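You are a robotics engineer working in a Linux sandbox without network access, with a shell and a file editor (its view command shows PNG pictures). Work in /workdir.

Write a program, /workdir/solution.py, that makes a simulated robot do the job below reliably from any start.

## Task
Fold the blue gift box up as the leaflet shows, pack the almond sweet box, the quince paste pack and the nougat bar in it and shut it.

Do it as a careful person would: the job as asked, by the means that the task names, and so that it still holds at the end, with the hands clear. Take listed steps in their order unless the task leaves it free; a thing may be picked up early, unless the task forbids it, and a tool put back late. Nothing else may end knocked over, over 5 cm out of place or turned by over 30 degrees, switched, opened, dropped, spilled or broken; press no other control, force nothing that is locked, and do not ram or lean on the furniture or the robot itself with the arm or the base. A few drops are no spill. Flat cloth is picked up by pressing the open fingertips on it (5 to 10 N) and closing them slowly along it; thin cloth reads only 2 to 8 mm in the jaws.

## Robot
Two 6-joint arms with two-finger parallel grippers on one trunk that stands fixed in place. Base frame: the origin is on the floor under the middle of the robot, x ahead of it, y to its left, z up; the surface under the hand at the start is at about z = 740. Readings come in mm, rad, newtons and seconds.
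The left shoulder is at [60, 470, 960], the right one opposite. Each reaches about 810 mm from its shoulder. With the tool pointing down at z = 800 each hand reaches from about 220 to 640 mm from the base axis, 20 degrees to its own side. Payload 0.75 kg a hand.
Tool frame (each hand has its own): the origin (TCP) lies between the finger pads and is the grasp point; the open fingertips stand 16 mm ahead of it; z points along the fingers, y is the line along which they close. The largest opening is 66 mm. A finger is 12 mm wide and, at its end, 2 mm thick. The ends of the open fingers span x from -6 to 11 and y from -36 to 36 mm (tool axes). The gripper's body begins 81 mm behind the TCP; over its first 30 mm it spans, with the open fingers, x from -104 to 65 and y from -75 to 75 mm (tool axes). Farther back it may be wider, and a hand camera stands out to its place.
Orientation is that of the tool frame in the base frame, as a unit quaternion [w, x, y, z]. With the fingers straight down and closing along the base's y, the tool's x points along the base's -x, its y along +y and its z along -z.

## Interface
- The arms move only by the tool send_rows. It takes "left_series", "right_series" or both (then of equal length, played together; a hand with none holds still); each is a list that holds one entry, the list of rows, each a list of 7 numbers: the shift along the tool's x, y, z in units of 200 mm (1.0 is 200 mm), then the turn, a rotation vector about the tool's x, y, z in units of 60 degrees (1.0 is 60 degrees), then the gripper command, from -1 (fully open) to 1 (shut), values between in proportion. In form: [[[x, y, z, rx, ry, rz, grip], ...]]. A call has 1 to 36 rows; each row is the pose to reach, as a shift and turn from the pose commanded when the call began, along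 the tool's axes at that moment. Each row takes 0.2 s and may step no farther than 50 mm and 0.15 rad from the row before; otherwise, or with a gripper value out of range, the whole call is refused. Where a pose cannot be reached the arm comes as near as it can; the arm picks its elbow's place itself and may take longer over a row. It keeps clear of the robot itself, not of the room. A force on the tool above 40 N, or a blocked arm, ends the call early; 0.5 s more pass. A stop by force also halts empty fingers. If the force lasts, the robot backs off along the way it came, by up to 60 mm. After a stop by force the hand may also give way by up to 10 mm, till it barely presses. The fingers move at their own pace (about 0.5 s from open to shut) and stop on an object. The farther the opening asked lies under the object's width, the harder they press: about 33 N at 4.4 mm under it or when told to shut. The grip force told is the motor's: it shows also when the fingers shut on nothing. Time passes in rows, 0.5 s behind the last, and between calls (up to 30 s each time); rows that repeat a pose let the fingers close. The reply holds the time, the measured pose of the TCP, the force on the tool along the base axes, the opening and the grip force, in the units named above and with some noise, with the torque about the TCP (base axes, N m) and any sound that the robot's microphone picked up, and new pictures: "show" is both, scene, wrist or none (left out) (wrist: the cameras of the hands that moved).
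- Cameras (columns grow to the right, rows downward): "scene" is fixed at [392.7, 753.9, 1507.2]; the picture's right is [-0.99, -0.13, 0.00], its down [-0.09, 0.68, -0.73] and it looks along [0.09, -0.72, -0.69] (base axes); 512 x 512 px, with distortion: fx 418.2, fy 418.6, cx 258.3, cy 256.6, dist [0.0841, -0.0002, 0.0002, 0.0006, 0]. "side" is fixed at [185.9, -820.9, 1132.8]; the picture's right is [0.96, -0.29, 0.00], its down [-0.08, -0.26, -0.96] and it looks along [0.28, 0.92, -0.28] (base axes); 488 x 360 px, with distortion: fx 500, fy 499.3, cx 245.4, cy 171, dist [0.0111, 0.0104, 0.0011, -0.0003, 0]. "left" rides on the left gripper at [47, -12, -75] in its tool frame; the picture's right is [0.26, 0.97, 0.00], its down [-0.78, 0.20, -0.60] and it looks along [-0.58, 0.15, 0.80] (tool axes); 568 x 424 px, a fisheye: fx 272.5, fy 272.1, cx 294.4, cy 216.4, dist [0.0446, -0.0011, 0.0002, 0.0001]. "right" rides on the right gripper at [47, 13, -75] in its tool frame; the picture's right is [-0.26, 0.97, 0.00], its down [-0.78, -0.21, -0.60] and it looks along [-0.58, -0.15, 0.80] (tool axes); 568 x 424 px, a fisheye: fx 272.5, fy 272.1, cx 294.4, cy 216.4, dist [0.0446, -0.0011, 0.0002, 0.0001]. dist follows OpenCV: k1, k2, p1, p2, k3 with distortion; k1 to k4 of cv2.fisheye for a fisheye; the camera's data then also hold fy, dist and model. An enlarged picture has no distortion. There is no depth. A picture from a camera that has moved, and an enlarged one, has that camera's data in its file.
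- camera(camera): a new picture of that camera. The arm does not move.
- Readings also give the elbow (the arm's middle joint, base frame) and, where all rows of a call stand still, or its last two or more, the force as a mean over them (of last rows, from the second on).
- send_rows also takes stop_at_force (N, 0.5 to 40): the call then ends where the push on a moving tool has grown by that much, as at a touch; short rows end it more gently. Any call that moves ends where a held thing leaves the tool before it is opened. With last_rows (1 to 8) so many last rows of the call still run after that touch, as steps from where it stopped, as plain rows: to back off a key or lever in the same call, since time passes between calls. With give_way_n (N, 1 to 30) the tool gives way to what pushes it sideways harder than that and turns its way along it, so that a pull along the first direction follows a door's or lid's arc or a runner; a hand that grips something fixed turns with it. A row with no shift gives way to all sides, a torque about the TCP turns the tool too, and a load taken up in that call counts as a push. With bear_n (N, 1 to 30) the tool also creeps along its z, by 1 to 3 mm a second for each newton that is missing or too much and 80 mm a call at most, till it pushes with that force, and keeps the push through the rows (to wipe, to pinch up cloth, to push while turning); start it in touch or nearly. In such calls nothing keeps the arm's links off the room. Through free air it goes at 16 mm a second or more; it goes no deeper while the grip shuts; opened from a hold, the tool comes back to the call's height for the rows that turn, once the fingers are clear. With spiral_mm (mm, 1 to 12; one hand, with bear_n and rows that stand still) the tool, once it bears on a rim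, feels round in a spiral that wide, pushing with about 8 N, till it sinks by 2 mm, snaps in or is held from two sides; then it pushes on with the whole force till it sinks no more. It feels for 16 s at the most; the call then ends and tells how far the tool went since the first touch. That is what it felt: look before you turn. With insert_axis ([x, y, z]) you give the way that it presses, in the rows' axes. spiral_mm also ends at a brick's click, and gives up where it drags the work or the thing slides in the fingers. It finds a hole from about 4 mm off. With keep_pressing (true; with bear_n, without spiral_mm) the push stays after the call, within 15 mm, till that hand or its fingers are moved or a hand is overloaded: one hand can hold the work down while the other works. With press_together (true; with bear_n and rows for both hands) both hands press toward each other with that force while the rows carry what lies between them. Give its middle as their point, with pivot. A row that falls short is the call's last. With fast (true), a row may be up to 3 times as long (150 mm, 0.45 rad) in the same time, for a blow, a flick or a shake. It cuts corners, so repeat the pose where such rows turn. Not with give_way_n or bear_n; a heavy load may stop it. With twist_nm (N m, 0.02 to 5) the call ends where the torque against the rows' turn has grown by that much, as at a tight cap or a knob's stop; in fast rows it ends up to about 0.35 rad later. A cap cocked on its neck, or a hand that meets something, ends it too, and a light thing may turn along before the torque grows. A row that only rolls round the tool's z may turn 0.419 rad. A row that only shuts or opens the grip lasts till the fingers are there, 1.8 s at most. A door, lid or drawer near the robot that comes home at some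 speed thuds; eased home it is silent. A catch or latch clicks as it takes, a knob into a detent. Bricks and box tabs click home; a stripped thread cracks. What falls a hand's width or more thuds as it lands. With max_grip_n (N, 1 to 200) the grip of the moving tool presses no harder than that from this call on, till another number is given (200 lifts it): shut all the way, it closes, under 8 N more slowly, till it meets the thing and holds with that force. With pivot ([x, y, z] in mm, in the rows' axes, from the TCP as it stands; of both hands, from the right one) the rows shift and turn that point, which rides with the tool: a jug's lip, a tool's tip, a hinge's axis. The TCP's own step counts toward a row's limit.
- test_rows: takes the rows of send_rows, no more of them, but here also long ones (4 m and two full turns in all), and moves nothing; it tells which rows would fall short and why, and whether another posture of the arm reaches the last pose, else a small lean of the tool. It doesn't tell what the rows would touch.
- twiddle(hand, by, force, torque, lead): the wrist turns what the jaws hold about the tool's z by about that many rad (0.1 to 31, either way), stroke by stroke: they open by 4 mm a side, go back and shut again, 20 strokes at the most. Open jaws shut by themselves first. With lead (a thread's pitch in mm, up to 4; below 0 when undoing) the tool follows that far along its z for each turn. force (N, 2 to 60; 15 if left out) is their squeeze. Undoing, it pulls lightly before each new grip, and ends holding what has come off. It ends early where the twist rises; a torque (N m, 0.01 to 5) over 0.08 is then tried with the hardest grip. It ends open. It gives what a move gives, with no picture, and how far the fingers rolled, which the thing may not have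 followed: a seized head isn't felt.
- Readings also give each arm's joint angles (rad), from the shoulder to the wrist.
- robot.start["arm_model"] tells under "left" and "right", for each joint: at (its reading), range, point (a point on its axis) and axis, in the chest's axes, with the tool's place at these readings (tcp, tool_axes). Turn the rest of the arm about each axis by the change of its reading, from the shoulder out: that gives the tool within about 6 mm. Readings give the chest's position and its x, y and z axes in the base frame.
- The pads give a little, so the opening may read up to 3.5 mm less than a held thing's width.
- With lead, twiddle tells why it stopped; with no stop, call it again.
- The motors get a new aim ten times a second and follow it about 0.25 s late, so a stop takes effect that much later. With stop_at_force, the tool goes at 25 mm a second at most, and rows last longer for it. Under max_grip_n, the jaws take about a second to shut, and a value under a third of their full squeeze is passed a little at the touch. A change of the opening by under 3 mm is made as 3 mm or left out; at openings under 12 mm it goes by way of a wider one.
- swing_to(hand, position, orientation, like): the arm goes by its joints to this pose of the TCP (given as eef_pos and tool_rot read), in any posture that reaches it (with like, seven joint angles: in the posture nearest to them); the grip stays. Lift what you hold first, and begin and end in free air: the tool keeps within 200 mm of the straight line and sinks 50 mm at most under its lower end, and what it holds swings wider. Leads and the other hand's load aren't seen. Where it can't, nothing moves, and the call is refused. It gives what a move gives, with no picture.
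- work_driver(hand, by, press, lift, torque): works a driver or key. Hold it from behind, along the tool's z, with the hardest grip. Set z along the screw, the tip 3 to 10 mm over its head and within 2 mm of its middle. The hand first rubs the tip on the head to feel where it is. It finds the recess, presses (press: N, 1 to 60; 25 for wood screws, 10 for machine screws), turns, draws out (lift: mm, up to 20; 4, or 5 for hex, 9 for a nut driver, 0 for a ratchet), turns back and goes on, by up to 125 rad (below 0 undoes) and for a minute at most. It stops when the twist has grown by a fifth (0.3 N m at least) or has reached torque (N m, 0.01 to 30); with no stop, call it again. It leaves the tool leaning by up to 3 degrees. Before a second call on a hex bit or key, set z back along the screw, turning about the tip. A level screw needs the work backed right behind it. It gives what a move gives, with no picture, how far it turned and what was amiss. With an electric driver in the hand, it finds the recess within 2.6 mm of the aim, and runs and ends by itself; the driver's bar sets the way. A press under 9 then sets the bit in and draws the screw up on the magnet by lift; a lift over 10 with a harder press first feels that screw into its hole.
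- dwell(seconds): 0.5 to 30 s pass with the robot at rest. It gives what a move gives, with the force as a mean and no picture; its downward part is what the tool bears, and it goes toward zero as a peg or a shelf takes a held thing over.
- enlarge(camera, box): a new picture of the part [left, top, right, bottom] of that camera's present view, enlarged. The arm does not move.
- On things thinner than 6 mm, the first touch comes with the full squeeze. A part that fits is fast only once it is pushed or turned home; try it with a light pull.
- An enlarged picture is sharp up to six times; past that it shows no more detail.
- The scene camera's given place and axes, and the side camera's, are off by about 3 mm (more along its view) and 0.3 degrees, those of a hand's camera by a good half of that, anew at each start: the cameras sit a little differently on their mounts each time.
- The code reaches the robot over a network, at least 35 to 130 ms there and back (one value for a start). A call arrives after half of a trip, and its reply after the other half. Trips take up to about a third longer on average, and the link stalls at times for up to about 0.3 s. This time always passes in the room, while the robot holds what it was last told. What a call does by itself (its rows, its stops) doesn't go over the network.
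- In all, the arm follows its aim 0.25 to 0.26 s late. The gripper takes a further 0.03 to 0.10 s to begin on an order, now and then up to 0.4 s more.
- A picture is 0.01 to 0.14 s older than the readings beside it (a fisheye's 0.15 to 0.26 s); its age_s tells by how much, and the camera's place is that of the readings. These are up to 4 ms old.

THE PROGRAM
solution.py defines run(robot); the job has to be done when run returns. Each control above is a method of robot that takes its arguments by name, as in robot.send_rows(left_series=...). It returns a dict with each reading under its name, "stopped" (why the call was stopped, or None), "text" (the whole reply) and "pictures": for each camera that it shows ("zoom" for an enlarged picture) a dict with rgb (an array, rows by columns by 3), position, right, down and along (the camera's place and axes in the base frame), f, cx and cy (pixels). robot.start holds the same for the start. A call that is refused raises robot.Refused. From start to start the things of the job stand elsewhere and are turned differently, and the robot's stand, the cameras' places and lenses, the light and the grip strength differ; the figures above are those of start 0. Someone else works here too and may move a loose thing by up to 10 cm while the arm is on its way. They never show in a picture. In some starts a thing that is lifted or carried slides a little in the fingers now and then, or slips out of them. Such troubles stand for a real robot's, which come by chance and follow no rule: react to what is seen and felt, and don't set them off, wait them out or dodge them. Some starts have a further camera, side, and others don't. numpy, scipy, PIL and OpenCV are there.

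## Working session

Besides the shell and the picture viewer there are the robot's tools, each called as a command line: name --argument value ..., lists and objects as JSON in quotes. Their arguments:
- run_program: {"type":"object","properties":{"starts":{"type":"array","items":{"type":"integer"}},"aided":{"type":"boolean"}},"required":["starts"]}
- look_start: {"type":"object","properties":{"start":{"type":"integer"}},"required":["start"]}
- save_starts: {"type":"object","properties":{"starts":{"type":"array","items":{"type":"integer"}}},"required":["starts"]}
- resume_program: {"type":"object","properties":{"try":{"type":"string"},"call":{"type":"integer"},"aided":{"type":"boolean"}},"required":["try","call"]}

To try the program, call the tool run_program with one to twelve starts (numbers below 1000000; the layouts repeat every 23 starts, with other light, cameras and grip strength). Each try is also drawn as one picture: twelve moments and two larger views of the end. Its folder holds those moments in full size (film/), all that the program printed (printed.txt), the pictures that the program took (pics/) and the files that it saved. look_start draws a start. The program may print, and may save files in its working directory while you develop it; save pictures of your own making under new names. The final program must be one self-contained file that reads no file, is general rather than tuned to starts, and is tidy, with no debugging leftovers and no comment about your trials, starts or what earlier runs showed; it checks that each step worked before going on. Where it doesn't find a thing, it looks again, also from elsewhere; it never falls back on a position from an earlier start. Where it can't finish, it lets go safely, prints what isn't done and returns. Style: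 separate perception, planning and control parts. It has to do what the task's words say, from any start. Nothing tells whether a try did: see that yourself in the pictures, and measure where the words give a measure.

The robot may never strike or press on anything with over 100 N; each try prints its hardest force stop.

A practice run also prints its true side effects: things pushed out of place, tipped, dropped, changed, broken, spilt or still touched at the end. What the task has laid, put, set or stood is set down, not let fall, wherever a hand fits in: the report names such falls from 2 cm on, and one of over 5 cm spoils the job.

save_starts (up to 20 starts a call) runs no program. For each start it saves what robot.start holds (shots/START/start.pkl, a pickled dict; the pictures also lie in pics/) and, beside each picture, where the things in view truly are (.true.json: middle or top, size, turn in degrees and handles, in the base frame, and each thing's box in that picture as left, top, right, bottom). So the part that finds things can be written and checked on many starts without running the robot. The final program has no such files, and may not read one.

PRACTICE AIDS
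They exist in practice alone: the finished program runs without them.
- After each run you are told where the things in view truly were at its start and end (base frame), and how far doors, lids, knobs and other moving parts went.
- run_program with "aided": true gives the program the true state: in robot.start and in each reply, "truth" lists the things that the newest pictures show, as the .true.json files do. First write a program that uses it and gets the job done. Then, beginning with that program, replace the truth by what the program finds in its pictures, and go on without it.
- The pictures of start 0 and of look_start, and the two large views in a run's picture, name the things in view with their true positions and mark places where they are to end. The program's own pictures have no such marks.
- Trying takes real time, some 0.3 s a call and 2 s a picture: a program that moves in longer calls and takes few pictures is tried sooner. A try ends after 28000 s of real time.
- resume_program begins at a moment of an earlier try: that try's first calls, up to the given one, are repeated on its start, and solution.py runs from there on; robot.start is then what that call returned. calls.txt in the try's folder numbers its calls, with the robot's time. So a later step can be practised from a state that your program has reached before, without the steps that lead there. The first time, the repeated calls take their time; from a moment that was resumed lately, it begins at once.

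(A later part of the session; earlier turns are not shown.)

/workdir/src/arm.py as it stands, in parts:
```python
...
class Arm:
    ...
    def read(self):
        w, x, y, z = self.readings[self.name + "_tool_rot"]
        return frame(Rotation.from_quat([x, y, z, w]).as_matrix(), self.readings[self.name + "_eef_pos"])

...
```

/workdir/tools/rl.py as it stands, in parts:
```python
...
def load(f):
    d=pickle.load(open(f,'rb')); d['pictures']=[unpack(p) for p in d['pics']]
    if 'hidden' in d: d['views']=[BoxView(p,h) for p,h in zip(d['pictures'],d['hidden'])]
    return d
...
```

```bash
cd /workdir; cat src/job.py
```

```text
# ---------------------------------------------------------------- control: the single steps
SETTING_TIME = 10.0  # for which a crease is held overbent, so that it keeps more of the bend


class Steps(Hands):
    """Each step notes the angles that it is going to leave as soon as it is at the panel."""

    def survey(self):
        """Finds the blank, and calibrates both hands on it. Returns whether all views agree."""
        views = []
        for arm in (self.left, self.right):
            self.park(arm.other)
            found = 0
            for index in range(len(SURVEY[arm.name])):
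                self.fly(arm, survey_view(arm.name, index, self.box))
                picture = arm.look()
                seen, weight, share = fit_blank(picture, spot_blank(picture)[0])
                if share > 0.6:
                    views.append((picture, seen, weight))
                    found += 1
                    if len(views) == 1:
                        self.box = levelled(picture.pose @ seen)
            if found < 4:
                return False
        self.park(self.right)
        self.box, misfits = calibrate({"left": self.left, "right": self.right}, views)
        note("views", len(views), np.array(misfits), self.box[:2, 3], yaw_of(self.box))
        return np.sort(misfits)[-2] < 7

    def pry(self, name):
        """Lifts a flat panel's edge: one fingertip stands on the crease, the other presses on the
        cut edge, and the hand tilts."""
        arm, wide = self.left, min(FULL_GAP, PRYING[name][1] + 5)

        def pose(angle, gap):
            return self.box @ prying(name, wide, angle, gap)

        self.approach(arm, raised(pose(-2.3, wide), 60), raised(pose(-2.3, wide), 8), wide)
        self.angles[name] = 21
        arm.settle()
        push = arm.bear(pose(-2.3, wide), 25)
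        arm.move(pose(-2.3, wide - 4.5), gap=0, push=-push * EZ, stay=6, max_grip_n=9)
        gap = arm.gap
        for start, stop, step, more in ((-2.3, 15, 4, 2), (15, 53, 6, 4), (53, 22, 6, -2)):
            arm.move([pose(a, gap) for a in sweep(start, stop, step=step)], push=-(push + more) * EZ)
        arm.move([pose(22, FULL_GAP)] * 2, gap=FULL_GAP, push=[-push / 2 * EZ, -3 * EZ], max_grip_n=200)
        self.lift_off(arm)

    def raise_front(self):
        arm, at = self.right, self.box @ crease("front", {}, 30)

        def through(force, *keys):
            way = sweep(*keys)
            arm.move([at @ lifting(*key, flip=-1) for key in way], step=9, gap=way[:, 3],
                     push=[at[:3, :3] @ turn(-EY, a)[:3, :3] @ [0, 0, force] for a in way[:, 1]])

        self.hold_down(self.left, pressing([38, 0, CARD], 25, 0, 90))
        start = at @ lifting(70, 4, 38, flip=-1)
        self.approach(arm, raised(start, 10), start, FULL_GAP)
        self.angles.update({"front": 90, "left front ear": -40, "right front ear": -40})
        arm.settle()
        through(0, (70, 4, 38, 66), (51, 5, 38, 66))
        through(2, (51, 5, 38, 66), (48, 45, 42, 66), (48, 100, 42, 40), (48, 136, 45, 26))
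        through(9, (48, 136, 45, 26), (48, 152, 45, 26))
        self.link.wait(1.5 * SETTING_TIME)
        through(0, (48, 148, 45, 26), (50, 75, 42, 40), (90, 70, 42, 40))
        self.park(arm)

    def take_lid(self):
        """Slips a finger under the tuck flap, and on under the lid."""
        arm, gap = self.left, 56
        at = self.box @ crease("tuck", {}, 0)
        self.approach(arm, raised(at @ lifting(66, 4, 50, gap), 10), at @ lifting(66, 4, 50, gap), gap)
        arm.settle()
        arm.move(at @ lifting(42, 5, 50, gap), step=5)
        arm.move(self.box @ under_tuck(15, 22, gap), step=8)
        arm.move([self.box @ under_tuck(tuck, 76, gap) for tuck in (15, 0)], step=8)
        arm.move([self.box @ lid_grip(12, 25) @ frame(pos=[0, 1.5 - g / 2, 0]) for g in (42, 28, 14, 3)],
                 gap=[42, 28, 14, 0], stay=3)
        if not 1 < arm.gap < 6:
            raise Mishap("the jaws have not shut on the lid")

    def raise_back(self):
        """Stands the back wall up by the lid."""
        arm, out = self.left, self.box[:3, 0]

        def through(*keys):
            """Keys are (back wall's angle, lid's slope, pull along the lid, push across the wall, push down)."""
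            way = sweep(*keys)
            arm.move([self.box @ lid_grip(b, s) for b, s in way[:, :2]], step=10,
                     push=[pull * (cd(s) * out + sd(s) * EZ) + push * (cd(b) * EZ - sd(b) * out) - down * EZ
                           for b, s, pull, push, down in way])

        keys = [(12, 25, 0, 0, 0), (35, 35, 3, 1.5, 0), (55, 35, 3, 2, 0), (60, 22, 2, 2, 0), (88, 42, 0, 2.5, 5),
                (102, 56, 0, 1.5, 8)]
        self.hold_down(self.right, pressing([10, 25, CARD], 28, 145, 0))
        back, slope = self.angles["back"], self.angles["back"] + self.angles["lid"]
        if slope < 20 and back < 20:
            self.take_lid()
        else:
            self.approach(arm, self.box @ lid_grip(back, slope, 185), self.box @ lid_grip(back, slope), 50)
            arm.jaws(0, rows=4)
            keys = [(back, slope, 0, 0, 0)] + [key for key in keys if key[0] > min(back, 100)]
        self.angles.update({"back": 90, "lid": -28, "tuck": 11, "left back ear": -40, "right back ear": -40})
        through(*keys)
        self.let_go()
        through(keys[-1], (112, 68, 0, 0.5, 8), (135, 90, 0, 0, 6))
        through((135, 90, 0, 0, 6), (150, 103, 0, 0, 18))
        self.link.wait(1.5 * SETTING_TIME)
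        through((150, 103, 0, 0, 4), (125, 97, 0, 0, 1), (88, 62, 0, 0, 1))
        arm.jaws(30)
        arm.move(self.box @ lid_grip(88, 62, 185), step=20)

    def hold_for(self, side):
        """The right hand holds the box while the left one builds that side."""
        if side == "right":
            self.hold_down(self.right, pressing([-10, 64, CARD], 38, 92, 25))
        else:
            self.hold_front(self.right, 25, 12)

    def fold_ear(self, side, wall, to=148):
        arm, name, wall_angle = self.left, f"{side} {wall} ear", np.clip(self.angles[wall], 80, 88)

        def pose(angle):
            return self.box @ behind_ear(side, wall, wall_angle, angle)[0]

        self.hold_for(side)
        stops = (-62, 10, 45, 90, to)
        self.approach(arm, drawn_back(pose(stops[0]), 100), pose(stops[0]), behind_ear(side, wall, 90, stops[0])[1])
        self.angles[name] = 88
        for way in (sweep(a, b, step=10) for a, b in zip(stops, stops[1:])):
            arm.move([pose(a) for a in way], gap=[behind_ear(side, wall, 90, a)[1] for a in way], step=9)
        self.link.wait(SETTING_TIME)
        aside = frame(pos=SIDE[side] * 20 * self.box[:3, 1]) @ pose(105)
        arm.move([pose(a) for a in sweep(to, 105, step=15)] + [aside], step=15)
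        self.lift_off(arm, 60)

    def expect_flap(self, side, outer, rim, inner):
        self.angles.update({f"{side} outer": outer, f"{side} rim": rim, f"{side} inner": inner})

    def lift_flap(self, side):
        """Bends the outer wall up from under the inner one, so that the flap stays off the table."""
        arm = self.left

        def through(*keys, step=7, speed=12):
            way = sweep(*keys, step=step)
            arm.move([self.box @ under_flap(side, *key) for key in way], gap=way[:, 5], step=speed)

        self.hold_for(side)
        start = [self.box @ astride(side, x, z, 45, 66) for x, z in ((142, 15), (138, 4), (113, 4))]
        self.approach(arm, start[0], start[1], FULL_GAP)
        self.expect_flap(side, 40, 5, 26)
        arm.settle()
        arm.move(start[2], step=6)
        through((0, 0, 15, 20, 45, 66), (30, 8, 28, 20, 45, 66))
        through((30, 8, 28, 20, 45, 66), (60, 15, 35, 22, 40, 66), (90, 22, 42, 24, 30, 50))
        through((90, 22, 42, 24, 30, 50), (35, 5, 25, 22, 45, 66), (25, 0, 10, -15, 45, 66), step=12, speed=20)

    def crease_rim(self, side):
        """Pushes the flap upright by the corner between rim and inner wall, and presses the rim down.

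        Without this, the inner wall's crease takes nearly the whole turn and the tabs stay too high.
        """
        arm = self.left

        def pose(*key):
            return self.box @ butting(side, *key)

        self.hold_for(side)
        self.approach(arm, pose(100, 42, 60), pose(75, 38, 60), 0)
        self.expect_flap(side, 52, 48, 26)
        arm.move([pose(*key) for key in sweep((75, 38, 60), (48, 46, 60), (30, 60, 58), (10, 68.5, 56))], step=10)
        arm.settle()
        keys = [(1.2, 70.8, 50), (-0.5, 70.8, 42), (-2.3, 70.2, 32), (-4, 68.2, 18), (-4.5, 65, 0)]
        arm.move([pose(*key) for key in keys], step=3,
                 push=[force * pose(*key)[:3, 2] for key, force in zip(keys, (4, 10, 15, 17, 17))])
        self.link.wait(SETTING_TIME / 2)
        arm.move([arm.goal, pose(0, 75, 0), pose(25, 85, 10), pose(70, 90, 30)], step=15)

    def roll_flap(self, side):
        """One finger stands the outer wall up, the other turns the inner wall down into the box.

        The jaws close low and without pressing down, lest the tabs jam on the floor. Then they slide
        down the wall in a light pinch, which draws the tabs into their slots.
        """
        arm = self.left

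        def through(*keys, step):
            way = sweep(*keys, step=step)
            arm.move([self.box @ astride(side, *key) for key in way], gap=way[:, 3], step=10)

        self.hold_for(side)
        self.fly(arm, self.box @ astride(side, 100, 25, 65, 66), gap=FULL_GAP)
        self.expect_flap(side, 90, 85, 95)
        through((100, 25, 65, 66), (58, 37, 65, 66), (16, 43, 65, 66), (4, 50, 40, 58), (2.5, 55, 15, 54),
                (2.5, 53, 0, 50), step=6)
        through((2.5, 53, 0, 50), (2.5, 54, 0, 24), (2.5, 44, 0, 22), (2.5, 38, 0, 24), (2.5, 17, 0, 35), step=4)
        through((2.5, 17, 0, 35), (3.5, 18, -3, 24), (4.5, 20, -5, 14), step=4)
        arm.move(self.box @ astride(side, 2.5, 20, -2, 10), gap=0, stay=5, max_grip_n=9)
        note("   pinch", arm.gap)
        arm.move([self.box @ astride(side, 2.5, z, -2, 10) for z in (17, 10)], push=[-12 * EZ, -16 * EZ], step=3, stay=1)
        note("   down", apply(inv(self.box) @ arm.pose, TIP * EZ), arm.force)
        arm.move([self.box @ astride(side, x, z, 0, 26) for x, z in [(10, 14)] * 3 + [(10, 78), (45, 120)]], gap=26,
                 max_grip_n=200)

    def press_rim(self, side):
        """Presses the tabs home."""
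        arm = self.left
        over, on = (self.box @ butting(side, -3.5, z, -8, 180) for z in (78, 65))
        self.hold_for(side)
        self.fly(arm, over, gap=0)
        arm.settle(1)
        arm.bear(on, 26)
        arm.move([on, raised(over, 6)])

    def start_wing(self, arm):
        """Bends a wing part of the way in the jaws: a mere push would only swing the lid."""
        lid, name = self.angles["lid"], f"{arm.name} wing"
        now = (lid, self.angles[name])
        self.take(arm, wing_grip(arm.name, *now), gap=60)
        self.angles.update({"lid": -22, name: 52})
        arm.move([self.box @ wing_grip(arm.name, *key) for key in sweep(now, (-18, now[1] + 15), (-16, 96))])
        self.link.wait(SETTING_TIME / 2)
        arm.move([self.box @ wing_grip(arm.name, *key) for key in sweep((-16, 96), (-22, 52))])
        self.release(arm, 55)

    def fold_wing(self, arm, to):
        """One finger turns the wing forwards while the other goes behind the lid; they pinch it."""
        lid, name, pinch = self.angles["lid"], f"{arm.name} wing", 4.5 + 42 * sd(to)

        def through(*keys, step=7):
            way = sweep(*keys, step=step)
            arm.move([self.box @ behind_wing(arm.name, *key) for key in way], gap=way[:, 4], step=12)

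        start = (lid - 3, min(self.angles[name] - 28, 50), 36, 0, 60)
        pose = self.box @ behind_wing(arm.name, *start)
        self.approach(arm, drawn_back(pose, 40), pose, 50)
        self.angles[name] = 88
        through(start, (lid, 60, 35, 0, 66), (lid, 90, 34, 0, 66))
        through((lid, 90, 34, 0, 66), (lid, 125, 38, 0, 50))
        through((lid, 125, 38, 0, 50), (lid + 2, 145, 42, 0, 34), (lid + 4, to, 42, 0, pinch))
        self.link.wait(SETTING_TIME)
        through((lid + 4, to, 42, 0, pinch), (lid + 4, 125, 44, 0, 60), (lid + 2, 90, 44, 0, 66),
                (lid + 2, 60, 52, 0, 66), step=14)
        arm.move(drawn_back(arm.goal, 50))

    def fold_tuck(self):
        arm, now = self.left, (self.angles["lid"], self.angles["tuck"])
        self.hold_front(self.right)
        self.take(arm, tuck_grip(*now), gap=FULL_GAP)
        self.angles.update(lid=-22, tuck=48)
        arm.move([self.box @ tuck_grip(*key) for key in sweep(now, (-22, 104))])
        arm.move([self.box @ tuck_grip(*key) for key in sweep((-22, 104), (-22, 52), step=10)])
        self.release(arm, 60)

    def shut_lid(self):
        """Pinches the corner between lid and tuck, leads the tuck in, and presses the lid down.

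        The right hand stands behind the box, which would otherwise slide away from the push on the tuck.
        """
        arm = self.left

        def through(pose, *keys):
            way = sweep(*keys, step=5)
            arm.move([self.box @ pose(*key[:-1]) for key in way], gap=way[:, -2], step=10,
                     push=[key[-1] * self.box[:3, :3] @ [sd(key[0]), 0, -cd(key[0])] for key in way])

        self.make_room(arm)
        lid, tuck = self.angles["lid"], self.angles["tuck"]
        lean = np.interp(lid, [-34, -18], [12, -10])
        start, bent = (lid - 4, tuck - 14, lean, 60, 0), (max(lid + 14, -14), 68, -10, 60, 2)
        pose = self.box @ on_tuck(*start[:-1])
        self.approach(arm, raised(pose, 30), pose, 60)
        through(on_tuck, start, bent)
        through(on_tuck, bent, (20, 90, -8, 60, 3))
        self.angles.update(lid=90, tuck=90)
        aside = self.box @ frame(pos=[0, -110, 20]) @ behind_box(25)
        self.fly(self.right, aside, gap=0)
        self.right.move([self.box @ behind_box(clear) for clear in (20, 1)], step=20)
        self.right.settle(1)
        through(on_tuck, (20, 90, -8, 60, 3), (32, 112, -2, 54, 5))
        through(on_tuck, (32, 112, -2, 54, 5), (45, 113, 11, 43, 4))
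        through(on_lid, (45, 11, 43, 4), (56, 22, 43, 3))
        through(on_lid, (56, 22, 43, 3), (67, 31, 43, 3))
        through(on_lid, (67, 31, 43, 3), (69, 22, 66, 0))
        through(on_lid, (69, 22, 66, 0), (93, 12, 66, 0))
        arm.move(arm.goal, push=-6 * EZ)
        self.right.move([self.box @ behind_box(25), aside])
        self.link.wait(SETTING_TIME)
        arm.move(raised(arm.goal, 50))
        self.park(self.right)

    def pack(self, name):
        arm, size = self.right, ITEMS[name].size
        self.make_room(arm)
        place = self.find(name)
        grip = picking(arm.chain, place, size)
        self.fly(arm, raised(grip, 50), gap=size[1] + 18)
        self.closer(name, place)
        arm.move(grip)
        arm.settle()
        arm.jaws(0, rows=7, max_grip_n=6.5)
        arm.move(raised(grip, 60), carrying=True)
        goal = self.box @ in_box(name) @ item_grip(size)
        self.fly(arm, raised(goal, 100), then=[raised(goal, 72)], carrying=True)
        arm.settle(1)
        self.in_hand(name)
        arm.move(raised(goal, 20), step=15, carrying=True)
        arm.settle(1)
        arm.move(goal, step=7, stay=1)
        arm.jaws(size[1] + 5, max_grip_n=200)
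        arm.move([drawn_back(goal, 25), raised(drawn_back(goal, 25), 70)], step=15)
        self.contents[name] = in_box(name)
        self.park(arm)


# ---------------------------------------------------------------- the job
TRIES = 4


class Job(Steps):
    def attempt(self, what, station, step, done):
        """Does a step at a station, and looks; again if it is not done."""
        for _ in range(TRIES):
            if done():
                return
            try:
                self.bring(station)
                step()
            except Mishap as mishap:
                print(f"Trying to {what}: {mishap}")
                self.withdraw()
            self.look()
        if not done():
            raise Trouble(f"could not {what}")

    def bend(self, name, least, station, step):
        self.attempt(f"fold the panel '{name}'", station, step, lambda: self.angles[name] > least)

    def find_blank(self):
        if not any(self.survey() for _ in range(TRIES)):
            raise Trouble("the flat box is not to be seen")
        self.look()

    def lift_edges(self):
        for name, station in (("left inner", "flaps"), ("right inner", "flaps"), ("front", "ends"), ("tuck", "ends")):
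            self.bend(name, 11, station, lambda: self.pry(name))

    def raise_walls(self):
        self.bend("front", 76, "ends", self.raise_front)
        self.bend("back", 76, "back", self.raise_back)

    def build_side(self, side):
        outer, rim, inner = (f"{side} {part}" for part in ("outer", "rim", "inner"))

        def curl():
            return self.angles[rim] + self.angles[inner]

        for wall in ("back", "front"):
            self.bend(f"{side} {wall} ear", 70, side, lambda: self.fold_ear(side, wall))
        self.bend(outer, 25, side, lambda: self.lift_flap(side))
        self.attempt(f"crease the {side} wall's rim", side, lambda: self.crease_rim(side), lambda: curl() > 50)
        clicks = self.link.clicks
        self.attempt(f"roll the {side} inner wall in", side, lambda: self.roll_flap(side),
                     lambda: self.angles[outer] > 78 and curl() > 155)
        self.press_rim(side)
        self.attempt(f"press the {side} tabs home", side, lambda: self.press_rim(side),
                     lambda: self.link.clicks > clicks)
        built = dict.fromkeys((outer, rim, inner, f"{side} front ear", f"{side} back ear", "front", "back"), 90.0)
        self.locked.update(built)
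        self.angles.update(built)
        self.seen.update(built)

    def pack_items(self):
        for name in ITEMS:
            self.attempt(f"pack the {name}", "packing", lambda: self.pack(name), lambda: name in self.contents)

    def fold_lid_flaps(self):
        def right_wing():
            self.hold_front(self.left)
            if self.angles["right wing"] < 35:
                self.start_wing(self.right)
            self.fold_wing(self.right, 161 if self.seen["right wing"] < 65 else 166)
            self.park(self.right)

        def start_left_wing():
            self.hold_front(self.right)
            self.start_wing(self.left)

        def left_wing():
            self.hold_front(self.right)
            self.fold_wing(self.left, 161 if self.seen["left wing"] < 65 else 166)

        self.bend("right wing", 78, "lid", right_wing)
        self.bend("left wing", 35, "lid", start_left_wing)
        self.bend("tuck", 35, "lid", self.fold_tuck)
        self.bend("left wing", 78, "lid", left_wing)

    def shut(self):
        self.bend("lid", 84, "lid", self.shut_lid)

    def stages(self):
        return [("find the flat box", self.find_blank),
                ("lift the edges of its flaps", self.lift_edges),
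                ("raise its front and back walls", self.raise_walls),
                ("build its right side", lambda: self.build_side("right")),
                ("build its left side", lambda: self.build_side("left")),
                ("pack the sweets", self.pack_items),
                ("fold the lid's wings and tuck flap", self.fold_lid_flaps),
                ("shut the lid", self.shut)]
```

```bash
cd /workdir; cat src/dev.py x/f1.py x/g3.py; cat tools/it0.py; cat dry.sh; ls tools runs | head -150
```

```text
# ================================================================ DEV
import pickle, base64, time, traceback
np.set_printoptions(precision=1, suppress=True, linewidth=200)
def note(*a): print(*[round(float(x),1) if isinstance(x,(float,np.floating)) else x for x in a])
class Proxy:
    def __init__(s, r, n=0): s.r=r; s.n=n; s.start=r.start; s.Refused=r.Refused; s.last=r.start; s.trace=False; s.job=None
    def __getattr__(s, k):
        f=getattr(s.r,k)
        def g(**kw):
            s.n+=1; out=f(**kw)
            if 'truth' in out: s.last=out
            for l in out['text'].split('\n'):
                if any(w in l.lower() for w in('sound','click','heard','thud','short','buckl')): print('   !',s.n,l[:90])
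            if out.get('stopped') and 'left the tool' not in out['stopped']: print('   stop',s.n,out['stopped'][11:75])
            return out
        return g
def short(n): return ''.join(w[0] for w in n.split()).upper() if ' ' in n else n
TN={'front wall':'front','back wall':'back','wall top':'rim','outer wall':'outer','inner wall':'inner','lid wing':'wing','tuck flap':'tuck'}
def truth_angles(j):
    o={}
    for t in j.robot.last.get('truth',[]):
        if 'now' in t:
            n=t['name'].replace('blue gift box ','')
            for a,b in TN.items(): n=n.replace(a,b)
            o[n]=t['now']
    return o
def truth_box(j):
    T={t['name']:t for t in j.robot.last.get('truth',[])}; t=T.get('blue gift box')
    if t is None: return None,0
    ax=[(np.degrees(np.arctan2(T[k]['axis'][1],T[k]['axis'][0]))+d) for k,d in(('blue gift box front wall',-90),('blue gift box back wall',90),('blue gift box left outer wall',0)) if k in T]
    y=t['yaw']+90; y=y+np.mean([wrap(a-y) for a in ax]) if ax else y
    return on_table(t['centre'][0],t['centre'][1],y),t['tilt']
def sync(j):
    B,_=truth_box(j); j.box=j.G@B; j.angles.update({k:v for k,v in truth_angles(j).items() if k in PANELS})
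TITEMS={}
def true_item(j,name):
    name=name.split()[0]
    for t in j.robot.last.get('truth',[]):
        if t['name'].startswith(name): TITEMS[name]=t
    t=TITEMS.get(name) or {'almond':dict(centre=[588,-241,761],size=[80,45,18],yaw=-126),'quince':dict(centre=[520,-186,761],size=[70,40,18],yaw=-135),'nougat':dict(centre=[457,-137,762],size=[95,30,20],yaw=-125)}[name]
    return j.G@frame(pos=[0,0,t['centre'][2]-t['size'][2]/2-740])@on_table(*t['centre'][:2],t['yaw']),t['size']
def items(j):
    B=truth_box(j)[0]
    if B is not None: print('   items',[(t['name'][0],*apply(inv(B),t['centre']).round().tolist(),round(wrap(2*(t['yaw']-yaw_of(B)))/2),t['tilt']) for t in j.robot.last.get('truth',[]) if t['name'][:6] in('almond','quince','nougat')])
SEEN={}
def say(j,arm,tag='',across=0):
    B,tilt=truth_box(j); A=truth_angles(j); d=inv(j.box)@getattr(j,'G',np.eye(4))@B if B is not None else np.eye(4)
    print(f'#{j.robot.n}',tag,arm.name[0],apply(inv(j.box)@arm.pose,[0,across*arm.side*arm.gap/2,TIP]),'F',(j.box[:3,:3].T@arm.force).round(0).astype(int),'g%.0f'%arm.gap,
          'dB',np.r_[d[:2,3],yaw_of(d)].round(0).astype(int),'t%.0f'%tilt if tilt else '',' '.join(f'{short(k)}={v:.0f}' for k,v in sorted(A.items()) if abs(v-SEEN.get(k,0))>1.5))
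    SEEN.update({k:v for k,v in A.items() if abs(v-SEEN.get(k,0))>1.5})
def save(j,name):
    st={k:v for k,v in j.__dict__.items() if k not in('link','left','right','holder','pictures')}; st['holder']=j.holder and j.holder.name
    arms={a.name:{k:v for k,v in a.__dict__.items() if k not in('link','readings','chain','other')} for a in(j.left,j.right)}
    R=j.link.robot; start={k:R.start[k] for k in('arm_model','chest position')}; start['pictures']={h:{**R.start['pictures'][h],'rgb':np.zeros((424,568,0))} for h in HANDS}
    st['clicks']=j.link.clicks
    pickle.dump((R.n,st,arms,start,{k:v for k,v in j.link.readings.items() if k not in('pictures','truth','text')}),open(f'state_{name}.pkl','wb'))
def shot(j,cam='side',c=(0,0,50),r=170):
    d=j.cams.get(cam) or j.cams['scene']; cam=cam if cam in j.cams else 'scene'; p=Picture(d); x,y=p.project(apply(j.box,c)); k=p.focal[0]*r/np.linalg.norm(apply(j.box,c)-p.pose[:3,3]); w,h=p.size
    j.robot.enlarge(camera=cam,box=[int(max(0,x-k)),int(max(0,y-k*h/w)),int(min(w,x+k)),int(min(h,y+k*h/w))])
_move=Arm.move; TRACE=set()
def move(self,goals,*a,**k):
    r=_move(self,goals,*a,**k)
    if not TRACE: return
    import inspect
    f=inspect.stack(0)[1]
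    if f.function in TRACE: say(JOB,self,f'{f.function}:{f.lineno-f.frame.f_code.co_firstlineno}')
    return r
Arm.move=move
def trace(*n): TRACE.clear(); TRACE.update(n)
def packed_pic(p): return {**p.__dict__,'rgb':cv2.imencode('.png',p.rgb)[1].tobytes()}
def true_items(j): return {t['name']:(j.G@frame(pos=[0,0,t['centre'][2]-t['size'][2]/2-740])@on_table(*t['centre'][:2],t['yaw']),t['tilt']) for t in j.robot.last.get('truth',[]) if t['name'] in ITEMS}
def record(j,kind,pics,**more):
    B,tilt=truth_box(j); pickle.dump(dict(pics=[packed_pic(p) for p in pics],box=None if B is None else j.G@B,known=truth_angles(j),items=true_items(j),**more),open(f'{kind}_{j.robot.n:04d}.pkl','wb'))
Hands.robot=property(lambda s:s.link.robot); Hands.readings=property(lambda s:s.link.readings); Hands.G=np.eye(4)
_track=track_box; LAST={}
def track_box(views,box,angles,free,before,held):
    out=_track(views,box,angles,free,before,held); LAST.update(views=views,args=(box,dict(angles),free,before,held),out=(out[0],dict(out[1]),out[2])); return out
_view=Hands.view
def view(j,arm,hidden=()):
    v=_view(j,arm,hidden); v.hidden=[*arm.other.bodies(),*[apply(j.box@p,item_corners(n,3)) for n,p in j.contents.items()],*hidden]; LAST['view']=v; TRUE.update(truth_angles(j)); return v
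Hands.view=view; TRUE={}; FALLBACK=False
_look=Hands.look
def look(j):
    t=time.process_time(); TRUE.clear(); LAST.pop('out',None)
    try: _look(j)
    except Trouble:
        if not(FALLBACK and TRUE): raise
    B,tilt=truth_box(j); b,a,s=LAST['out']; free=LAST['args'][2]; txt=''
    if B is not None:
        if not hasattr(j,'gauged'): j.G=b@inv(B); j.gauged=True; txt='G %s'%np.r_[(b-B)[:2,3],yaw_of(j.G)]
        e=inv(j.G@B)@b; txt+=' e(%.0f %.0f %.0f)'%(*e[:2,3],yaw_of(e)); A={k:v for k,v in TRUE.items() if k in PANELS}
        def err(k):
            if k.endswith('inner'): r=k[:-5]+'rim'; return a[k]+a[r]-A[k]-A.get(r,a[r])
            return 0 if k.endswith('rim') or k in j.locked else a[k]-A[k]
        txt+=' t%.0f'%tilt if tilt else ''
        txt+=' '+' '.join(f'{short(k)}={v:.0f}'+(f'({err(k):+.0f})' if abs(err(k))>4 else '') for k,v in sorted(A.items()) if abs(v-SEEN.get(k,0))>4 or abs(err(k))>7); SEEN.update({k:v for k,v in A.items() if abs(v-SEEN.get(k,0))>4})
        if FALLBACK and(apart(j.G@B,b)>7 or max(abs(err(k)) for k in A)>18 or s<.7):
            txt+=' SYNC'; j.box=j.G@B; j.angles.update(A); j.seen=dict(j.angles)
    else: txt=' '.join(f'{short(k)}={a[k]:.0f}' for k in LAST['args'][3])
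    record(j,'look',[v.picture for v in LAST['views']],hidden=[v.hidden for v in LAST['views']],args=LAST['args'],out=LAST['out'],true=dict(TRUE)); save(j,'%04d'%j.robot.n)
    print(f'#{j.robot.n} {b[0,3]:.0f},{b[1,3]:.0f},{yaw_of(b):.0f} {s:.2f}'+('x%d'%len(LAST['views']) if len(LAST['views'])>2 else ''),txt)
Hands.look=look
_glance=Hands.glance
def glance(j,arm,hidden=()):
    LAST.pop('view',None)
    try: _glance(j,arm,hidden)
    finally:
        if 'view' in LAST:
            v=LAST['view']; s,area=v.agreement(j.box,j.angles); record(j,'glance',[v.picture],hidden=[v.hidden],args=(j.box,dict(j.angles)))
            if s<.88: print('   glance %.2f %d'%(s,area))
Hands.glance=glance
def begin(robot):
    if STATE is None:
        j=Job(Proxy(robot)); j.cams={k:{**v,'rgb':np.zeros(v['rgb'].shape[:2]+(0,))} for k,v in robot.start['pictures'].items() if k in('scene','side')}; j.stage=0; return j
    n,st,arms,start,rd=pickle.loads(base64.b64decode(STATE)); p=Proxy(robot,n); p.start={**rd,**robot.start,**start}
    j=Job(p); j.link.clicks=st.pop('clicks'); j.__dict__.update(st); j.holder=j.holder and getattr(j,j.holder)
    for h in arms: getattr(j,h).__dict__.update(arms[h])
    SEEN.update(j.angles)
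    return j
def stages(j,upto=99):
    for i,(what,stage) in enumerate(j.stages()):
        if j.stage<=i<upto: j.stage=i; stage(); j.stage=i+1; print('==',i,'t=%.0f'%j.readings['time_s'])
def run(robot):
    global JOB
    j=JOB=begin(robot)
    try: experiment(j)
    except Trouble as e: print('TROUBLE',e)
    except Exception: print(traceback.format_exc()[-900:])
def find(j,name):
    arm=j.right
    j.fly(arm,for_hand('right',viewing(rolled(0,0,0),[450,210,760],320)),gap=66); record(j,'far',[arm.look()])
    return true_item(j,name)[0]
def closer(j,name,place): record(j,'close',[j.right.look()],name=name)
def in_hand(j,name): record(j,'hand',[j.right.look()],name=name)
Steps.find=find; Steps.closer=closer; Steps.in_hand=in_hand
def experiment(j): stages(j)
def experiment(j):
    for k in('front','back'): j.locked.add(k); j.angles[k]=j.seen[k]=90
    j.angles.update(lid=-28,tuck=10); j.seen.update(lid=-28,tuck=10)
    j.look(); trace('fold_tuck','through','shut_lid'); stages(j); shot(j,'scene',r=120); shot(j,'side',r=120)
exec(open('/workdir/tools/rl.py').read().split("if __name__")[0])
import json
from multiprocessing import Pool
cv2.setNumThreads(1)
def prep(n):
    S=pickle.load(open(f'/workdir/shots/{n}/start.pkl','rb')); p=Picture(S['pictures']['right']); w,x,y,z=S['right_tool_rot']
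    p.tool=frame(Rotation.from_quat([x,y,z,w]).as_matrix(),S['right_eef_pos']); p.gap=66
    d=json.load(open(f'/workdir/shots/{n}/pics/000_right.true.json')); T={t['name']:t for t in (d if isinstance(d,list) else d['things'])}
    M={k:frame(pos=[0,0,12])@on_table(*T[k]['centre'][:2],T[k]['yaw']) for k in ITEMS if k in T and 'box' in T[k]}; P=p.pose.copy(); rel=inv(P)@p.tool
    key='box'
    def res(x):
        p.pose=P@twist(x); o=[x[:3]/6,x[3:]/20]
        for k,m in M.items():
            px=p.project(apply(m,item_corners(k))); b=np.r_[px.min(0),px.max(0)]; o.append(np.clip(b,0,[568,424]*2)-T[k][key])
        return np.concatenate(o)
    res(least_squares(res,np.zeros(6)).x); p.tool=p.pose@rel
    return p,M
def one(n):
    p,M=prep(n); out=''
    for name in ITEMS:
        s,q=spot_item(p,name,frame(pos=[450,-210,752]),230); _,sh=fit_item(p,name,q)
        if name not in M: out+=f' | x {s:.2f} {sh:.2f}'+' '*22; continue
        m=M[name]; px=p.project(apply(m,item_corners(name)))
        vis=p.holds(px,5).all() and (p.sample(finger_mask(p,5),px[None])<.5).all()
        t=np.median(label_maps(p,m@frame(pos=[0,0,18]),10)[1].reshape(-1,2),0)
        e=np.linalg.norm((q-m)[:2,3]); out+=f' | {"V" if vis else "-"} {s:.2f} {sh:.2f} e{e:4.0f} y{wrap(2*(yaw_of(q)-yaw_of(m)))/2:3.0f} {t[0]:5.2f} {t[1]:5.2f}'
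    return f'{n:2d}'+out
if __name__=='__main__':
    t=time.time(); print('\n'.join(Pool(2).map(one,range(23)))); print(time.time()-t)
python3 tools/dry.py "$@" 2>&1 | tr ';' '\n' | grep -v '^ *[a-z_]*:[0-9]*$' | grep -v '^ *$' | cut -c1-200
runs:
003_start0
004_start0
005_start0
006_start0
007_start0
008_start0
009_start0
010_start0
011_start0
012_start0
013_start0
014_start0
014_start18
015_start0
015_start18
016_start0
016_start7
017_start0
018_start0
019_start0
020_start0
021_start0
022_start0
023_start0
024_start0
025_start0
026_start0
027_start0
028_start0
029_start0
030_start0
031_start0
032_start0
033_start0
034_start0
035_start0
036_start0
037_start0
038_start0
039_start0
040_start0
041_start0
042_start0
043_start0
044_start0
045_start0
046_start0
047_start0
048_start0
049_start0
050_start0
051_start0
052_start0
053_start0
054_start0
055_start0
056_start0
057_start0
058_start0
059_start0
060_start0
061_start1
061_start14
061_start2
061_start20
061_start6
061_start8
062_start1
062_start14
062_start2
062_start20
063_start2
064_start2
065_start20
066_start20
067_start2
068_start2
069_start2
070_start2

tools:
bias.py
blue.py
calib0.py
calib1.py
cam.py
dry.py
h.py
it0.py
lay2.py
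layouts.py
lib.py
mont.py
replay_cal.py
rl.py
rl_all.py
s7.py
srch.py
st.py
```

```bash
cd /workdir; ls runs/067_start2 | tr '\n' ' '; cat tools/rl.py; cat tools/h.py; cat tools/dry.py
```

```text
calls.txt close_0539.pkl close_0570.pkl close_0600.pkl far_0535.pkl far_0566.pkl far_0596.pkl film film.png glance_0364.pkl glance_0382.pkl glance_0450.pkl glance_0468.pkl glance_0498.pkl glance_0517.pkl glance_0627.pkl glance_0645.pkl glance_0680.pkl hand_0550.pkl hand_0579.pkl hand_0610.pkl look_0353.pkl look_0378.pkl look_0401.pkl look_0417.pkl look_0429.pkl look_0442.pkl look_0464.pkl look_0485.pkl look_0513.pkl look_0531.pkl look_0562.pkl look_0592.pkl look_0623.pkl look_0642.pkl look_0676.pkl look_0701.pkl look_0715.pkl look_0729.pkl look_0742.pkl look_0755.pkl pics printed.txt solution.py state_0353.pkl state_0378.pkl state_0401.pkl state_0417.pkl state_0429.pkl state_0442.pkl state_0464.pkl state_0485.pkl state_0513.pkl state_0531.pkl state_0562.pkl state_0592.pkl state_0623.pkl state_0642.pkl state_0676.pkl state_0701.pkl state_0715.pkl state_0729.pkl state_0742.pkl state_0755.pkl """replay of recorded looks"""
import sys,glob,time
exec(open('/workdir/tools/lib.py').read())
def unpack(d):
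    p=Picture.__new__(Picture); p.__dict__.update(d); p.rgb=cv2.imdecode(np.frombuffer(d['rgb'],np.uint8),1); return p
def load(f):
    d=pickle.load(open(f,'rb')); d['pictures']=[unpack(p) for p in d['pics']]
    if 'hidden' in d: d['views']=[BoxView(p,h) for p,h in zip(d['pictures'],d['hidden'])]
    return d
def overlay(v,box,angles):
    im=v.picture.rgb[...,::-1].copy(); dr=v.draw(box,angles,1); e=cv2.morphologyEx(dr,cv2.MORPH_GRADIENT,np.ones((2,2),np.uint8))>0
    im[v.clear<.5]//=2; im[e]=(0,0,255); return im
def errs(d,out):
    b,a,s=out; e=inv(d['box'])@b; A={k:v for k,v in d['true'].items() if k in PANELS}
    return 'e(%.0f %.0f %.0f) %.3f '%(*e[:2,3],yaw_of(e),s)+' '.join(f'{short(k)}{a[k]-v:+.0f}' for k,v in A.items() if abs(a[k]-v)>5 and not k.endswith('rim'))
if __name__=='__main__':
    d=load(sys.argv[1]); A={**d['args'][1],**{k:v for k,v in d['true'].items() if k in PANELS}}
    print('args',np.r_[d['args'][0][:2,3],yaw_of(d['args'][0])],{short(k):round(v) for k,v in d['args'][1].items() if abs(v)>1},d['args'][3]); print('true',np.r_[d['box'][:2,3],yaw_of(d['box'])],{short(k):round(v) for k,v in d['true'].items() if abs(v)>1})
    t=time.time(); d['out']=track_box(d['views'],*d['args']); print(time.time()-t)
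    print(errs(d,d['out']),'dis',disagreement(d['views'],*d['out'][:2]),'true',disagreement(d['views'],d['box'],A))
    r=refine_box(d['views'],d['box'],A,d['args'][2]); print('from truth',errs(d,(*r,0)),disagreement(d['views'],*r))
    cv2.imwrite('/workdir/view/m.png',np.vstack([np.hstack([overlay(v,*s) for v in d['views'][:2]]) for s in(d['out'][:2],r)]))
exec(open('/workdir/tools/srch.py').read())
import json,glob
PLAT=(170,890)
base={'front':90,'back':89,**{f'{s} {n}':90 for s in HANDS for n in('outer','rim','inner','front ear','back ear')}}
def run(seq,B,h):
    c=CH[h]; q=c.posture(B@seq[0]); Q=[]; ok=True; R=[]
    for P in seq:
        q=c.solve(B@P,q); Q.append(q); ok&=c.reaches(B@P,q); p=c.links(q)[1]; R.append(np.linalg.norm(p[4]-p[1]))
    Q=np.degrees(Q); return f'{"" if ok else "X"} j4 {Q[:,3].min():.0f}..{Q[:,3].max():.0f} j5 {Q[:,4].min():.0f}..{Q[:,4].max():.0f} j6 {Q[:,5].min():.0f}..{Q[:,5].max():.0f} r{max(R):.0f}'
def things(n):
    T={}
    for f in glob.glob(f'/workdir/shots/{n}/**/*.true.json',recursive=True):
        d=json.load(open(f))
        for t in (d if isinstance(d,list) else d['things']): T[t['name']]=t
    return T
"""kinematic dry run of solution.py (dev only): reach, limits, table/platform/hand clearance"""
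import pickle,sys,os,base64,inspect
exec(open('/workdir/tools/srch.py').read())
from scipy.spatial import cKDTree
ns={'__name__':'sol'}; exec(compile(open('/workdir/solution.py').read(),'solution.py','exec'),ns)
class Mock:
    class Refused(Exception): pass
    def __init__(s):
        s.start=dict(ST); s.t=0; s.n=0
        if ns.get('STATE'):
            _,st,arms,start,rd=pickle.loads(base64.b64decode(ns['STATE'])); s.start.update(rd); s.start.update({k:v for k,v in start.items() if k!='pictures'}); s.off={h:arms[h]['offset'] for h in HANDS}
        else: s.off={h:np.zeros(6) for h in HANDS}
        s.ch={h:Chain(s.start['arm_model'][h],np.array(s.start['chest position'])) for h in HANDS}
        s.q={h:np.array(s.start[h+'_joint angles'])[[0,1,3,4,5,6]] for h in HANDS}; s.cmd={h:s.ch[h].pose(s.q[h]) for h in HANDS}; s.gap={h:66 for h in HANDS}
        s.start.pop('truth',None); s.key=None; s.board=float(os.environ.get('BOARD',10))
    def out(s):
        o={'time_s':s.t,'stopped':None,'text':'','pictures':ST['pictures']}
        for h in HANDS:
            P=s.ch[h].pose(s.q[h]); o[h+'_eef_pos']=P[:3,3]; o[h+'_tool_rot']=np.roll(Rotation.from_matrix(P[:3,:3]).as_quat(),1)
            o[h+'_joint angles']=np.insert(s.q[h],2,0); o[h+'_finger_gap']=s.gap[h]; o[h+'_wrist_force']=[0,0,0]; o[h+'_grasp_force']=0
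        return o
    def body(s,h):
        P,pts,_=s.ch[h].links(s.q[h]+s.off[h]); G={k:apply(P,v[::3]) for k,v in parts(s.gap[h],h).items()}
        G['fore']=np.array([pts[2]*a+pts[4]*(1-a) for a in np.linspace(0,1,15)]); return G
    def send_rows(s,**kw):
        s.n+=1; bad={}
        def flag(k,v):
            bad[k]=min(bad.get(k,1e9),v)
        for h in HANDS:
            if h+'_series' not in kw: continue
            rows=kw[h+'_series'][0]; assert len(rows)<=36; base=s.cmd[h]; o=s.body('left' if h=='right' else 'right'); tr={k:cKDTree(v) for k,v in o.items()}
            for r in rows:
                P=base@frame(rot_of(np.array(r[3:6])*np.pi/3),np.array(r[:3])*200); q=s.ch[h].solve(P,s.q[h]); s.gap[h]=max(2,(1-r[6])*33)
                if not s.ch[h].reaches(P,q): flag(h+' UNREACH q%s'%np.degrees(q).round(-1).astype(int),0)
                if np.abs(q-s.q[h]).max()>.45: flag(h+' jump J5=%d'%np.degrees(q[4]).round(-1),-np.degrees(np.abs(q-s.q[h]).max()))
                s.q[h]=q; s.cmd[h]=P; s.t+=.2
                for k,X in s.body(h).items():
                    rr=32 if k=='fore' else 0
                    if k[:2] not in('f+','f-') and X[:,2].min()-rr<752: flag(f'{h} {k}/table',X[:,2].min()-rr-740)
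                    d=np.hypot(np.maximum(X[:,0]-PLAT[0],0),np.maximum(X[:,2]-PLAT[1],0)).min()-rr
                    if d<25: flag(f'{h} {k}/plat',d)
                    j=ns['JOB']
                    if k[:2] not in('f+','f-'):
                        key=str(j.angles)
                        if s.key!=key: s.key,s.tree=key,cloud([j.angles]) if any(abs(a)>3 for a in j.angles.values()) else None
                        if s.tree is not None:
                            d,i=s.tree.query(apply(inv(j.box),X)); i=i[d.argmin()]; d=d.min()-rr
                            if d<10: flag(f'{h} {k}/{CLOUDN[i]}',d)
                    d=np.hypot(np.maximum(X[:,1]-s.board,0),np.maximum(X[:,2]-772,0)).min()
                    if d<8: flag(f'{h} {k}/board',d)
                    for k2,t in tr.items():
                        d=t.query(X)[0].min()-rr-(32 if k2=='fore' else 0)
                        if d<25: flag(f'{h} {k}/other {k2}',d)
        s.t+=.5
        if bad: print('   DRY',[f.function+':%d'%(f.lineno-f.frame.f_code.co_firstlineno) for f in inspect.stack(0) if f.function not in('send_rows','send','move','g','run','<module>','shift','travel','call','approach','fly')][:2],' | '.join(f'{k} {v:.0f}' for k,v in list(bad.items())[:5]))
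        return s.out()
    def __getattr__(s,k): return lambda **kw: s.out()
os.makedirs('/tmp/dry',exist_ok=True); os.chdir('/tmp/dry')
ns['STIFFNESS']=ns['STIFFNESS']*(1 if '-k' in sys.argv else 1e6)
ns['sync']=lambda j,**k:None
def _look(j):
    if j.holder is j.left: j.let_go()
    for g in list(ns['box_views'](j.left.chain,j.right.goal,j.box,j.angles))[:int(os.environ.get('VIEWS',2))]: j.fly(j.left,g,gap=66)
    j.seen=dict(j.angles)
ns['Hands'].look=_look; ns['Hands'].glance=lambda *a,**k:None; ns['record']=lambda *a,**k:None
def _survey(j): j.box=on_table(377,130,0); return True
ns['Steps'].survey=_survey
_pr=ns['Steps'].press_rim
def _press(j,s): _pr(j,s); j.link.clicks+=1
ns['Steps'].press_rim=_press
_take=ns['Arm'].jaws
if '-v' not in sys.argv: ns['say']=lambda j,arm,tag='',*a,**k:print(tag,end='; ')
if 'OFF' in os.environ:
    off=np.array(eval(os.environ['OFF']))
    for k,v in ns['STATIONS'].items(): v[-1]=tuple(np.array(v[-1])+off)
LOG=[]
if 'LOG' in os.environ:
    _mv=ns['Arm'].move
    def mv(self,goals,*a,**k):
        G=[goals] if isinstance(goals,np.ndarray) else list(goals); fs=[f.function for f in inspect.stack(0)][1:]; j=ns['JOB']
        if not {'_look','park','find','drag'}&set(fs):
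            if 'fly' in fs: G=G[-1:]
            B=j.box
            if 'slide' in fs[:1]: G=G[-1:]; B=ns['levelled'](G[0]@inv(inspect.stack(0)[1].frame.f_locals['hold']))
            name=[f for f in fs if f not in('move','fly','approach','through','settle','lift_off','take','release','lead_box','make_room','let_go')][0]
            st=min(ns['STATIONS'],key=lambda n:apart(B,on_table(*ns['STATIONS'][n][-1])))
            for g in G[::2]+G[-1:]:
                if np.linalg.norm((inv(B)@g)[:2,3])<(150 if name=='pack' else 900): LOG.append((st,self.name,name,inv(B)@g))
        return _mv(self,goals,*a,**k)
    ns['Arm'].move=mv
if 'FORCE' in os.environ:
    K=np.array([80,180,180,60,80,30])*1e3; _lead=ns['Arm'].lead
    def lead(self,poses,pushes):
        out,lag=_lead(self,poses,pushes); q=self.q; F=[]
        for P,C,push in zip(poses,out,pushes):
            q=self.chain.solve(P,q); qc=self.chain.solve(C,q); _,pts,ax=self.chain.links(q)
            F.append(np.linalg.solve(np.hstack([np.cross(ax,P[:3,3]-pts),ax]),K*(qc-q))[:3]+push)
        n=np.linalg.norm(F,axis=1); i=n.argmax()
        if n[i]>float(os.environ['FORCE']): print('FORCE',[f.function+':%d'%(f.lineno-f.frame.f_code.co_firstlineno) for f in inspect.stack(0) if f.function not in('lead','move','through')][:2],self.name,'row',i,'of',len(n),F[i].round(),round(n[i]),'push',np.round(pushes[i]))
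        return out,lag
    ns['Arm'].lead=lead
import atexit; atexit.register(lambda: LOG and pickle.dump(LOG,open('/tmp/log.pkl','wb')))
m=Mock(); ns['run'](m); print('\ntime',m.t)
```

```bash
cd /workdir; cat > /tmp/v.py <<'E'
exec(open('/workdir/tools/rl.py').read().split("if __name__")[0])
R='/workdir/runs/067_start2/'
rows=[]
for fs in (('far_0535','close_0539','hand_0550'),('far_0566','close_0570','hand_0579'),('far_0596','close_0600','hand_0610')):
    rows.append(np.hstack([load(R+f+'.pkl')['pictures'][0].rgb[...,::-1] for f in fs]))
cv2.imwrite('/workdir/view/m.png',np.vstack(rows))
E
python3 /tmp/v.py; cat runs/067_start2/printed.txt | head -60
```

```text
   pinch 8.6
   ! 346 heard: click, click
   down [ -5.1 -84.6   5.2] [ 2.1 -4.2 10.2]
#353 370,221,157 0.98  e(-3 -1 -0) back=88 front=88 RI=99(-5)
== 3 t=770
#378 405,136,-13 0.95  e(2 0 1) LFE=-35(+8) lid=-31(-8) RI=87 RO=90 RR=92
#401 409,128,-14 0.96  e(2 -0 0) LBE=80
#417 409,128,-14 0.96  e(2 -0 1) LFE=89
#429 408,129,-14 0.97  e(2 0 0) LO=41
#442 412,129,-12 0.95  e(5 1 2) LBE=85 LI=28 LO=51
#464 398,137,-13 0.95  e(3 1 1) LR=52
   pinch 11.6
   ! 478 heard: click, click
   down [ 7.1 85.8  6.8] [-3.7  0.4 21.7]
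#485 402,136,-12 0.97  e(6 0 1) LI=98 LO=90 LR=82
== 4 t=1100
#513 345,114,50 0.97  e(7 0 0) LBE=90 LI=86 LR=93
#531 342,116,50 0.97  e(7 0 -0) 
#562 342,117,50 0.96  e(7 1 -0)  SYNC
#592 341,116,50 0.96  e(6 0 -0) 
#623 344,119,50 0.95  e(7 0 -0)  SYNC
== 5 t=1348
#642 344,106,-10 0.91  e(9 0 1) tuck=10(-7) SYNC
#676 345,105,-10 0.91  e(10 -1 1) RW=97 tuck=10(-18) SYNC
#701 344,107,-9 0.93  e(7 -1 2) back=91(+7) SYNC
Trying to fold the panel 'tuck': the jaws have not shut on the card
#715 346,107,-9 0.93  e(9 -1 2) back=91(+10) SYNC
Trying to fold the panel 'tuck': the jaws have not shut on the card
#729 348,107,-10 0.93  e(11 -0 1) back=90(+11) SYNC
Trying to fold the panel 'tuck': the jaws have not shut on the card
#742 346,108,-10 0.93  e(9 -1 2) back=90(+9) SYNC
Trying to fold the panel 'tuck': the jaws have not shut on the card
#755 346,108,-9 0.93  e(10 0 2) back=90(+11) SYNC
TROUBLE could not fold the panel 'tuck'
```

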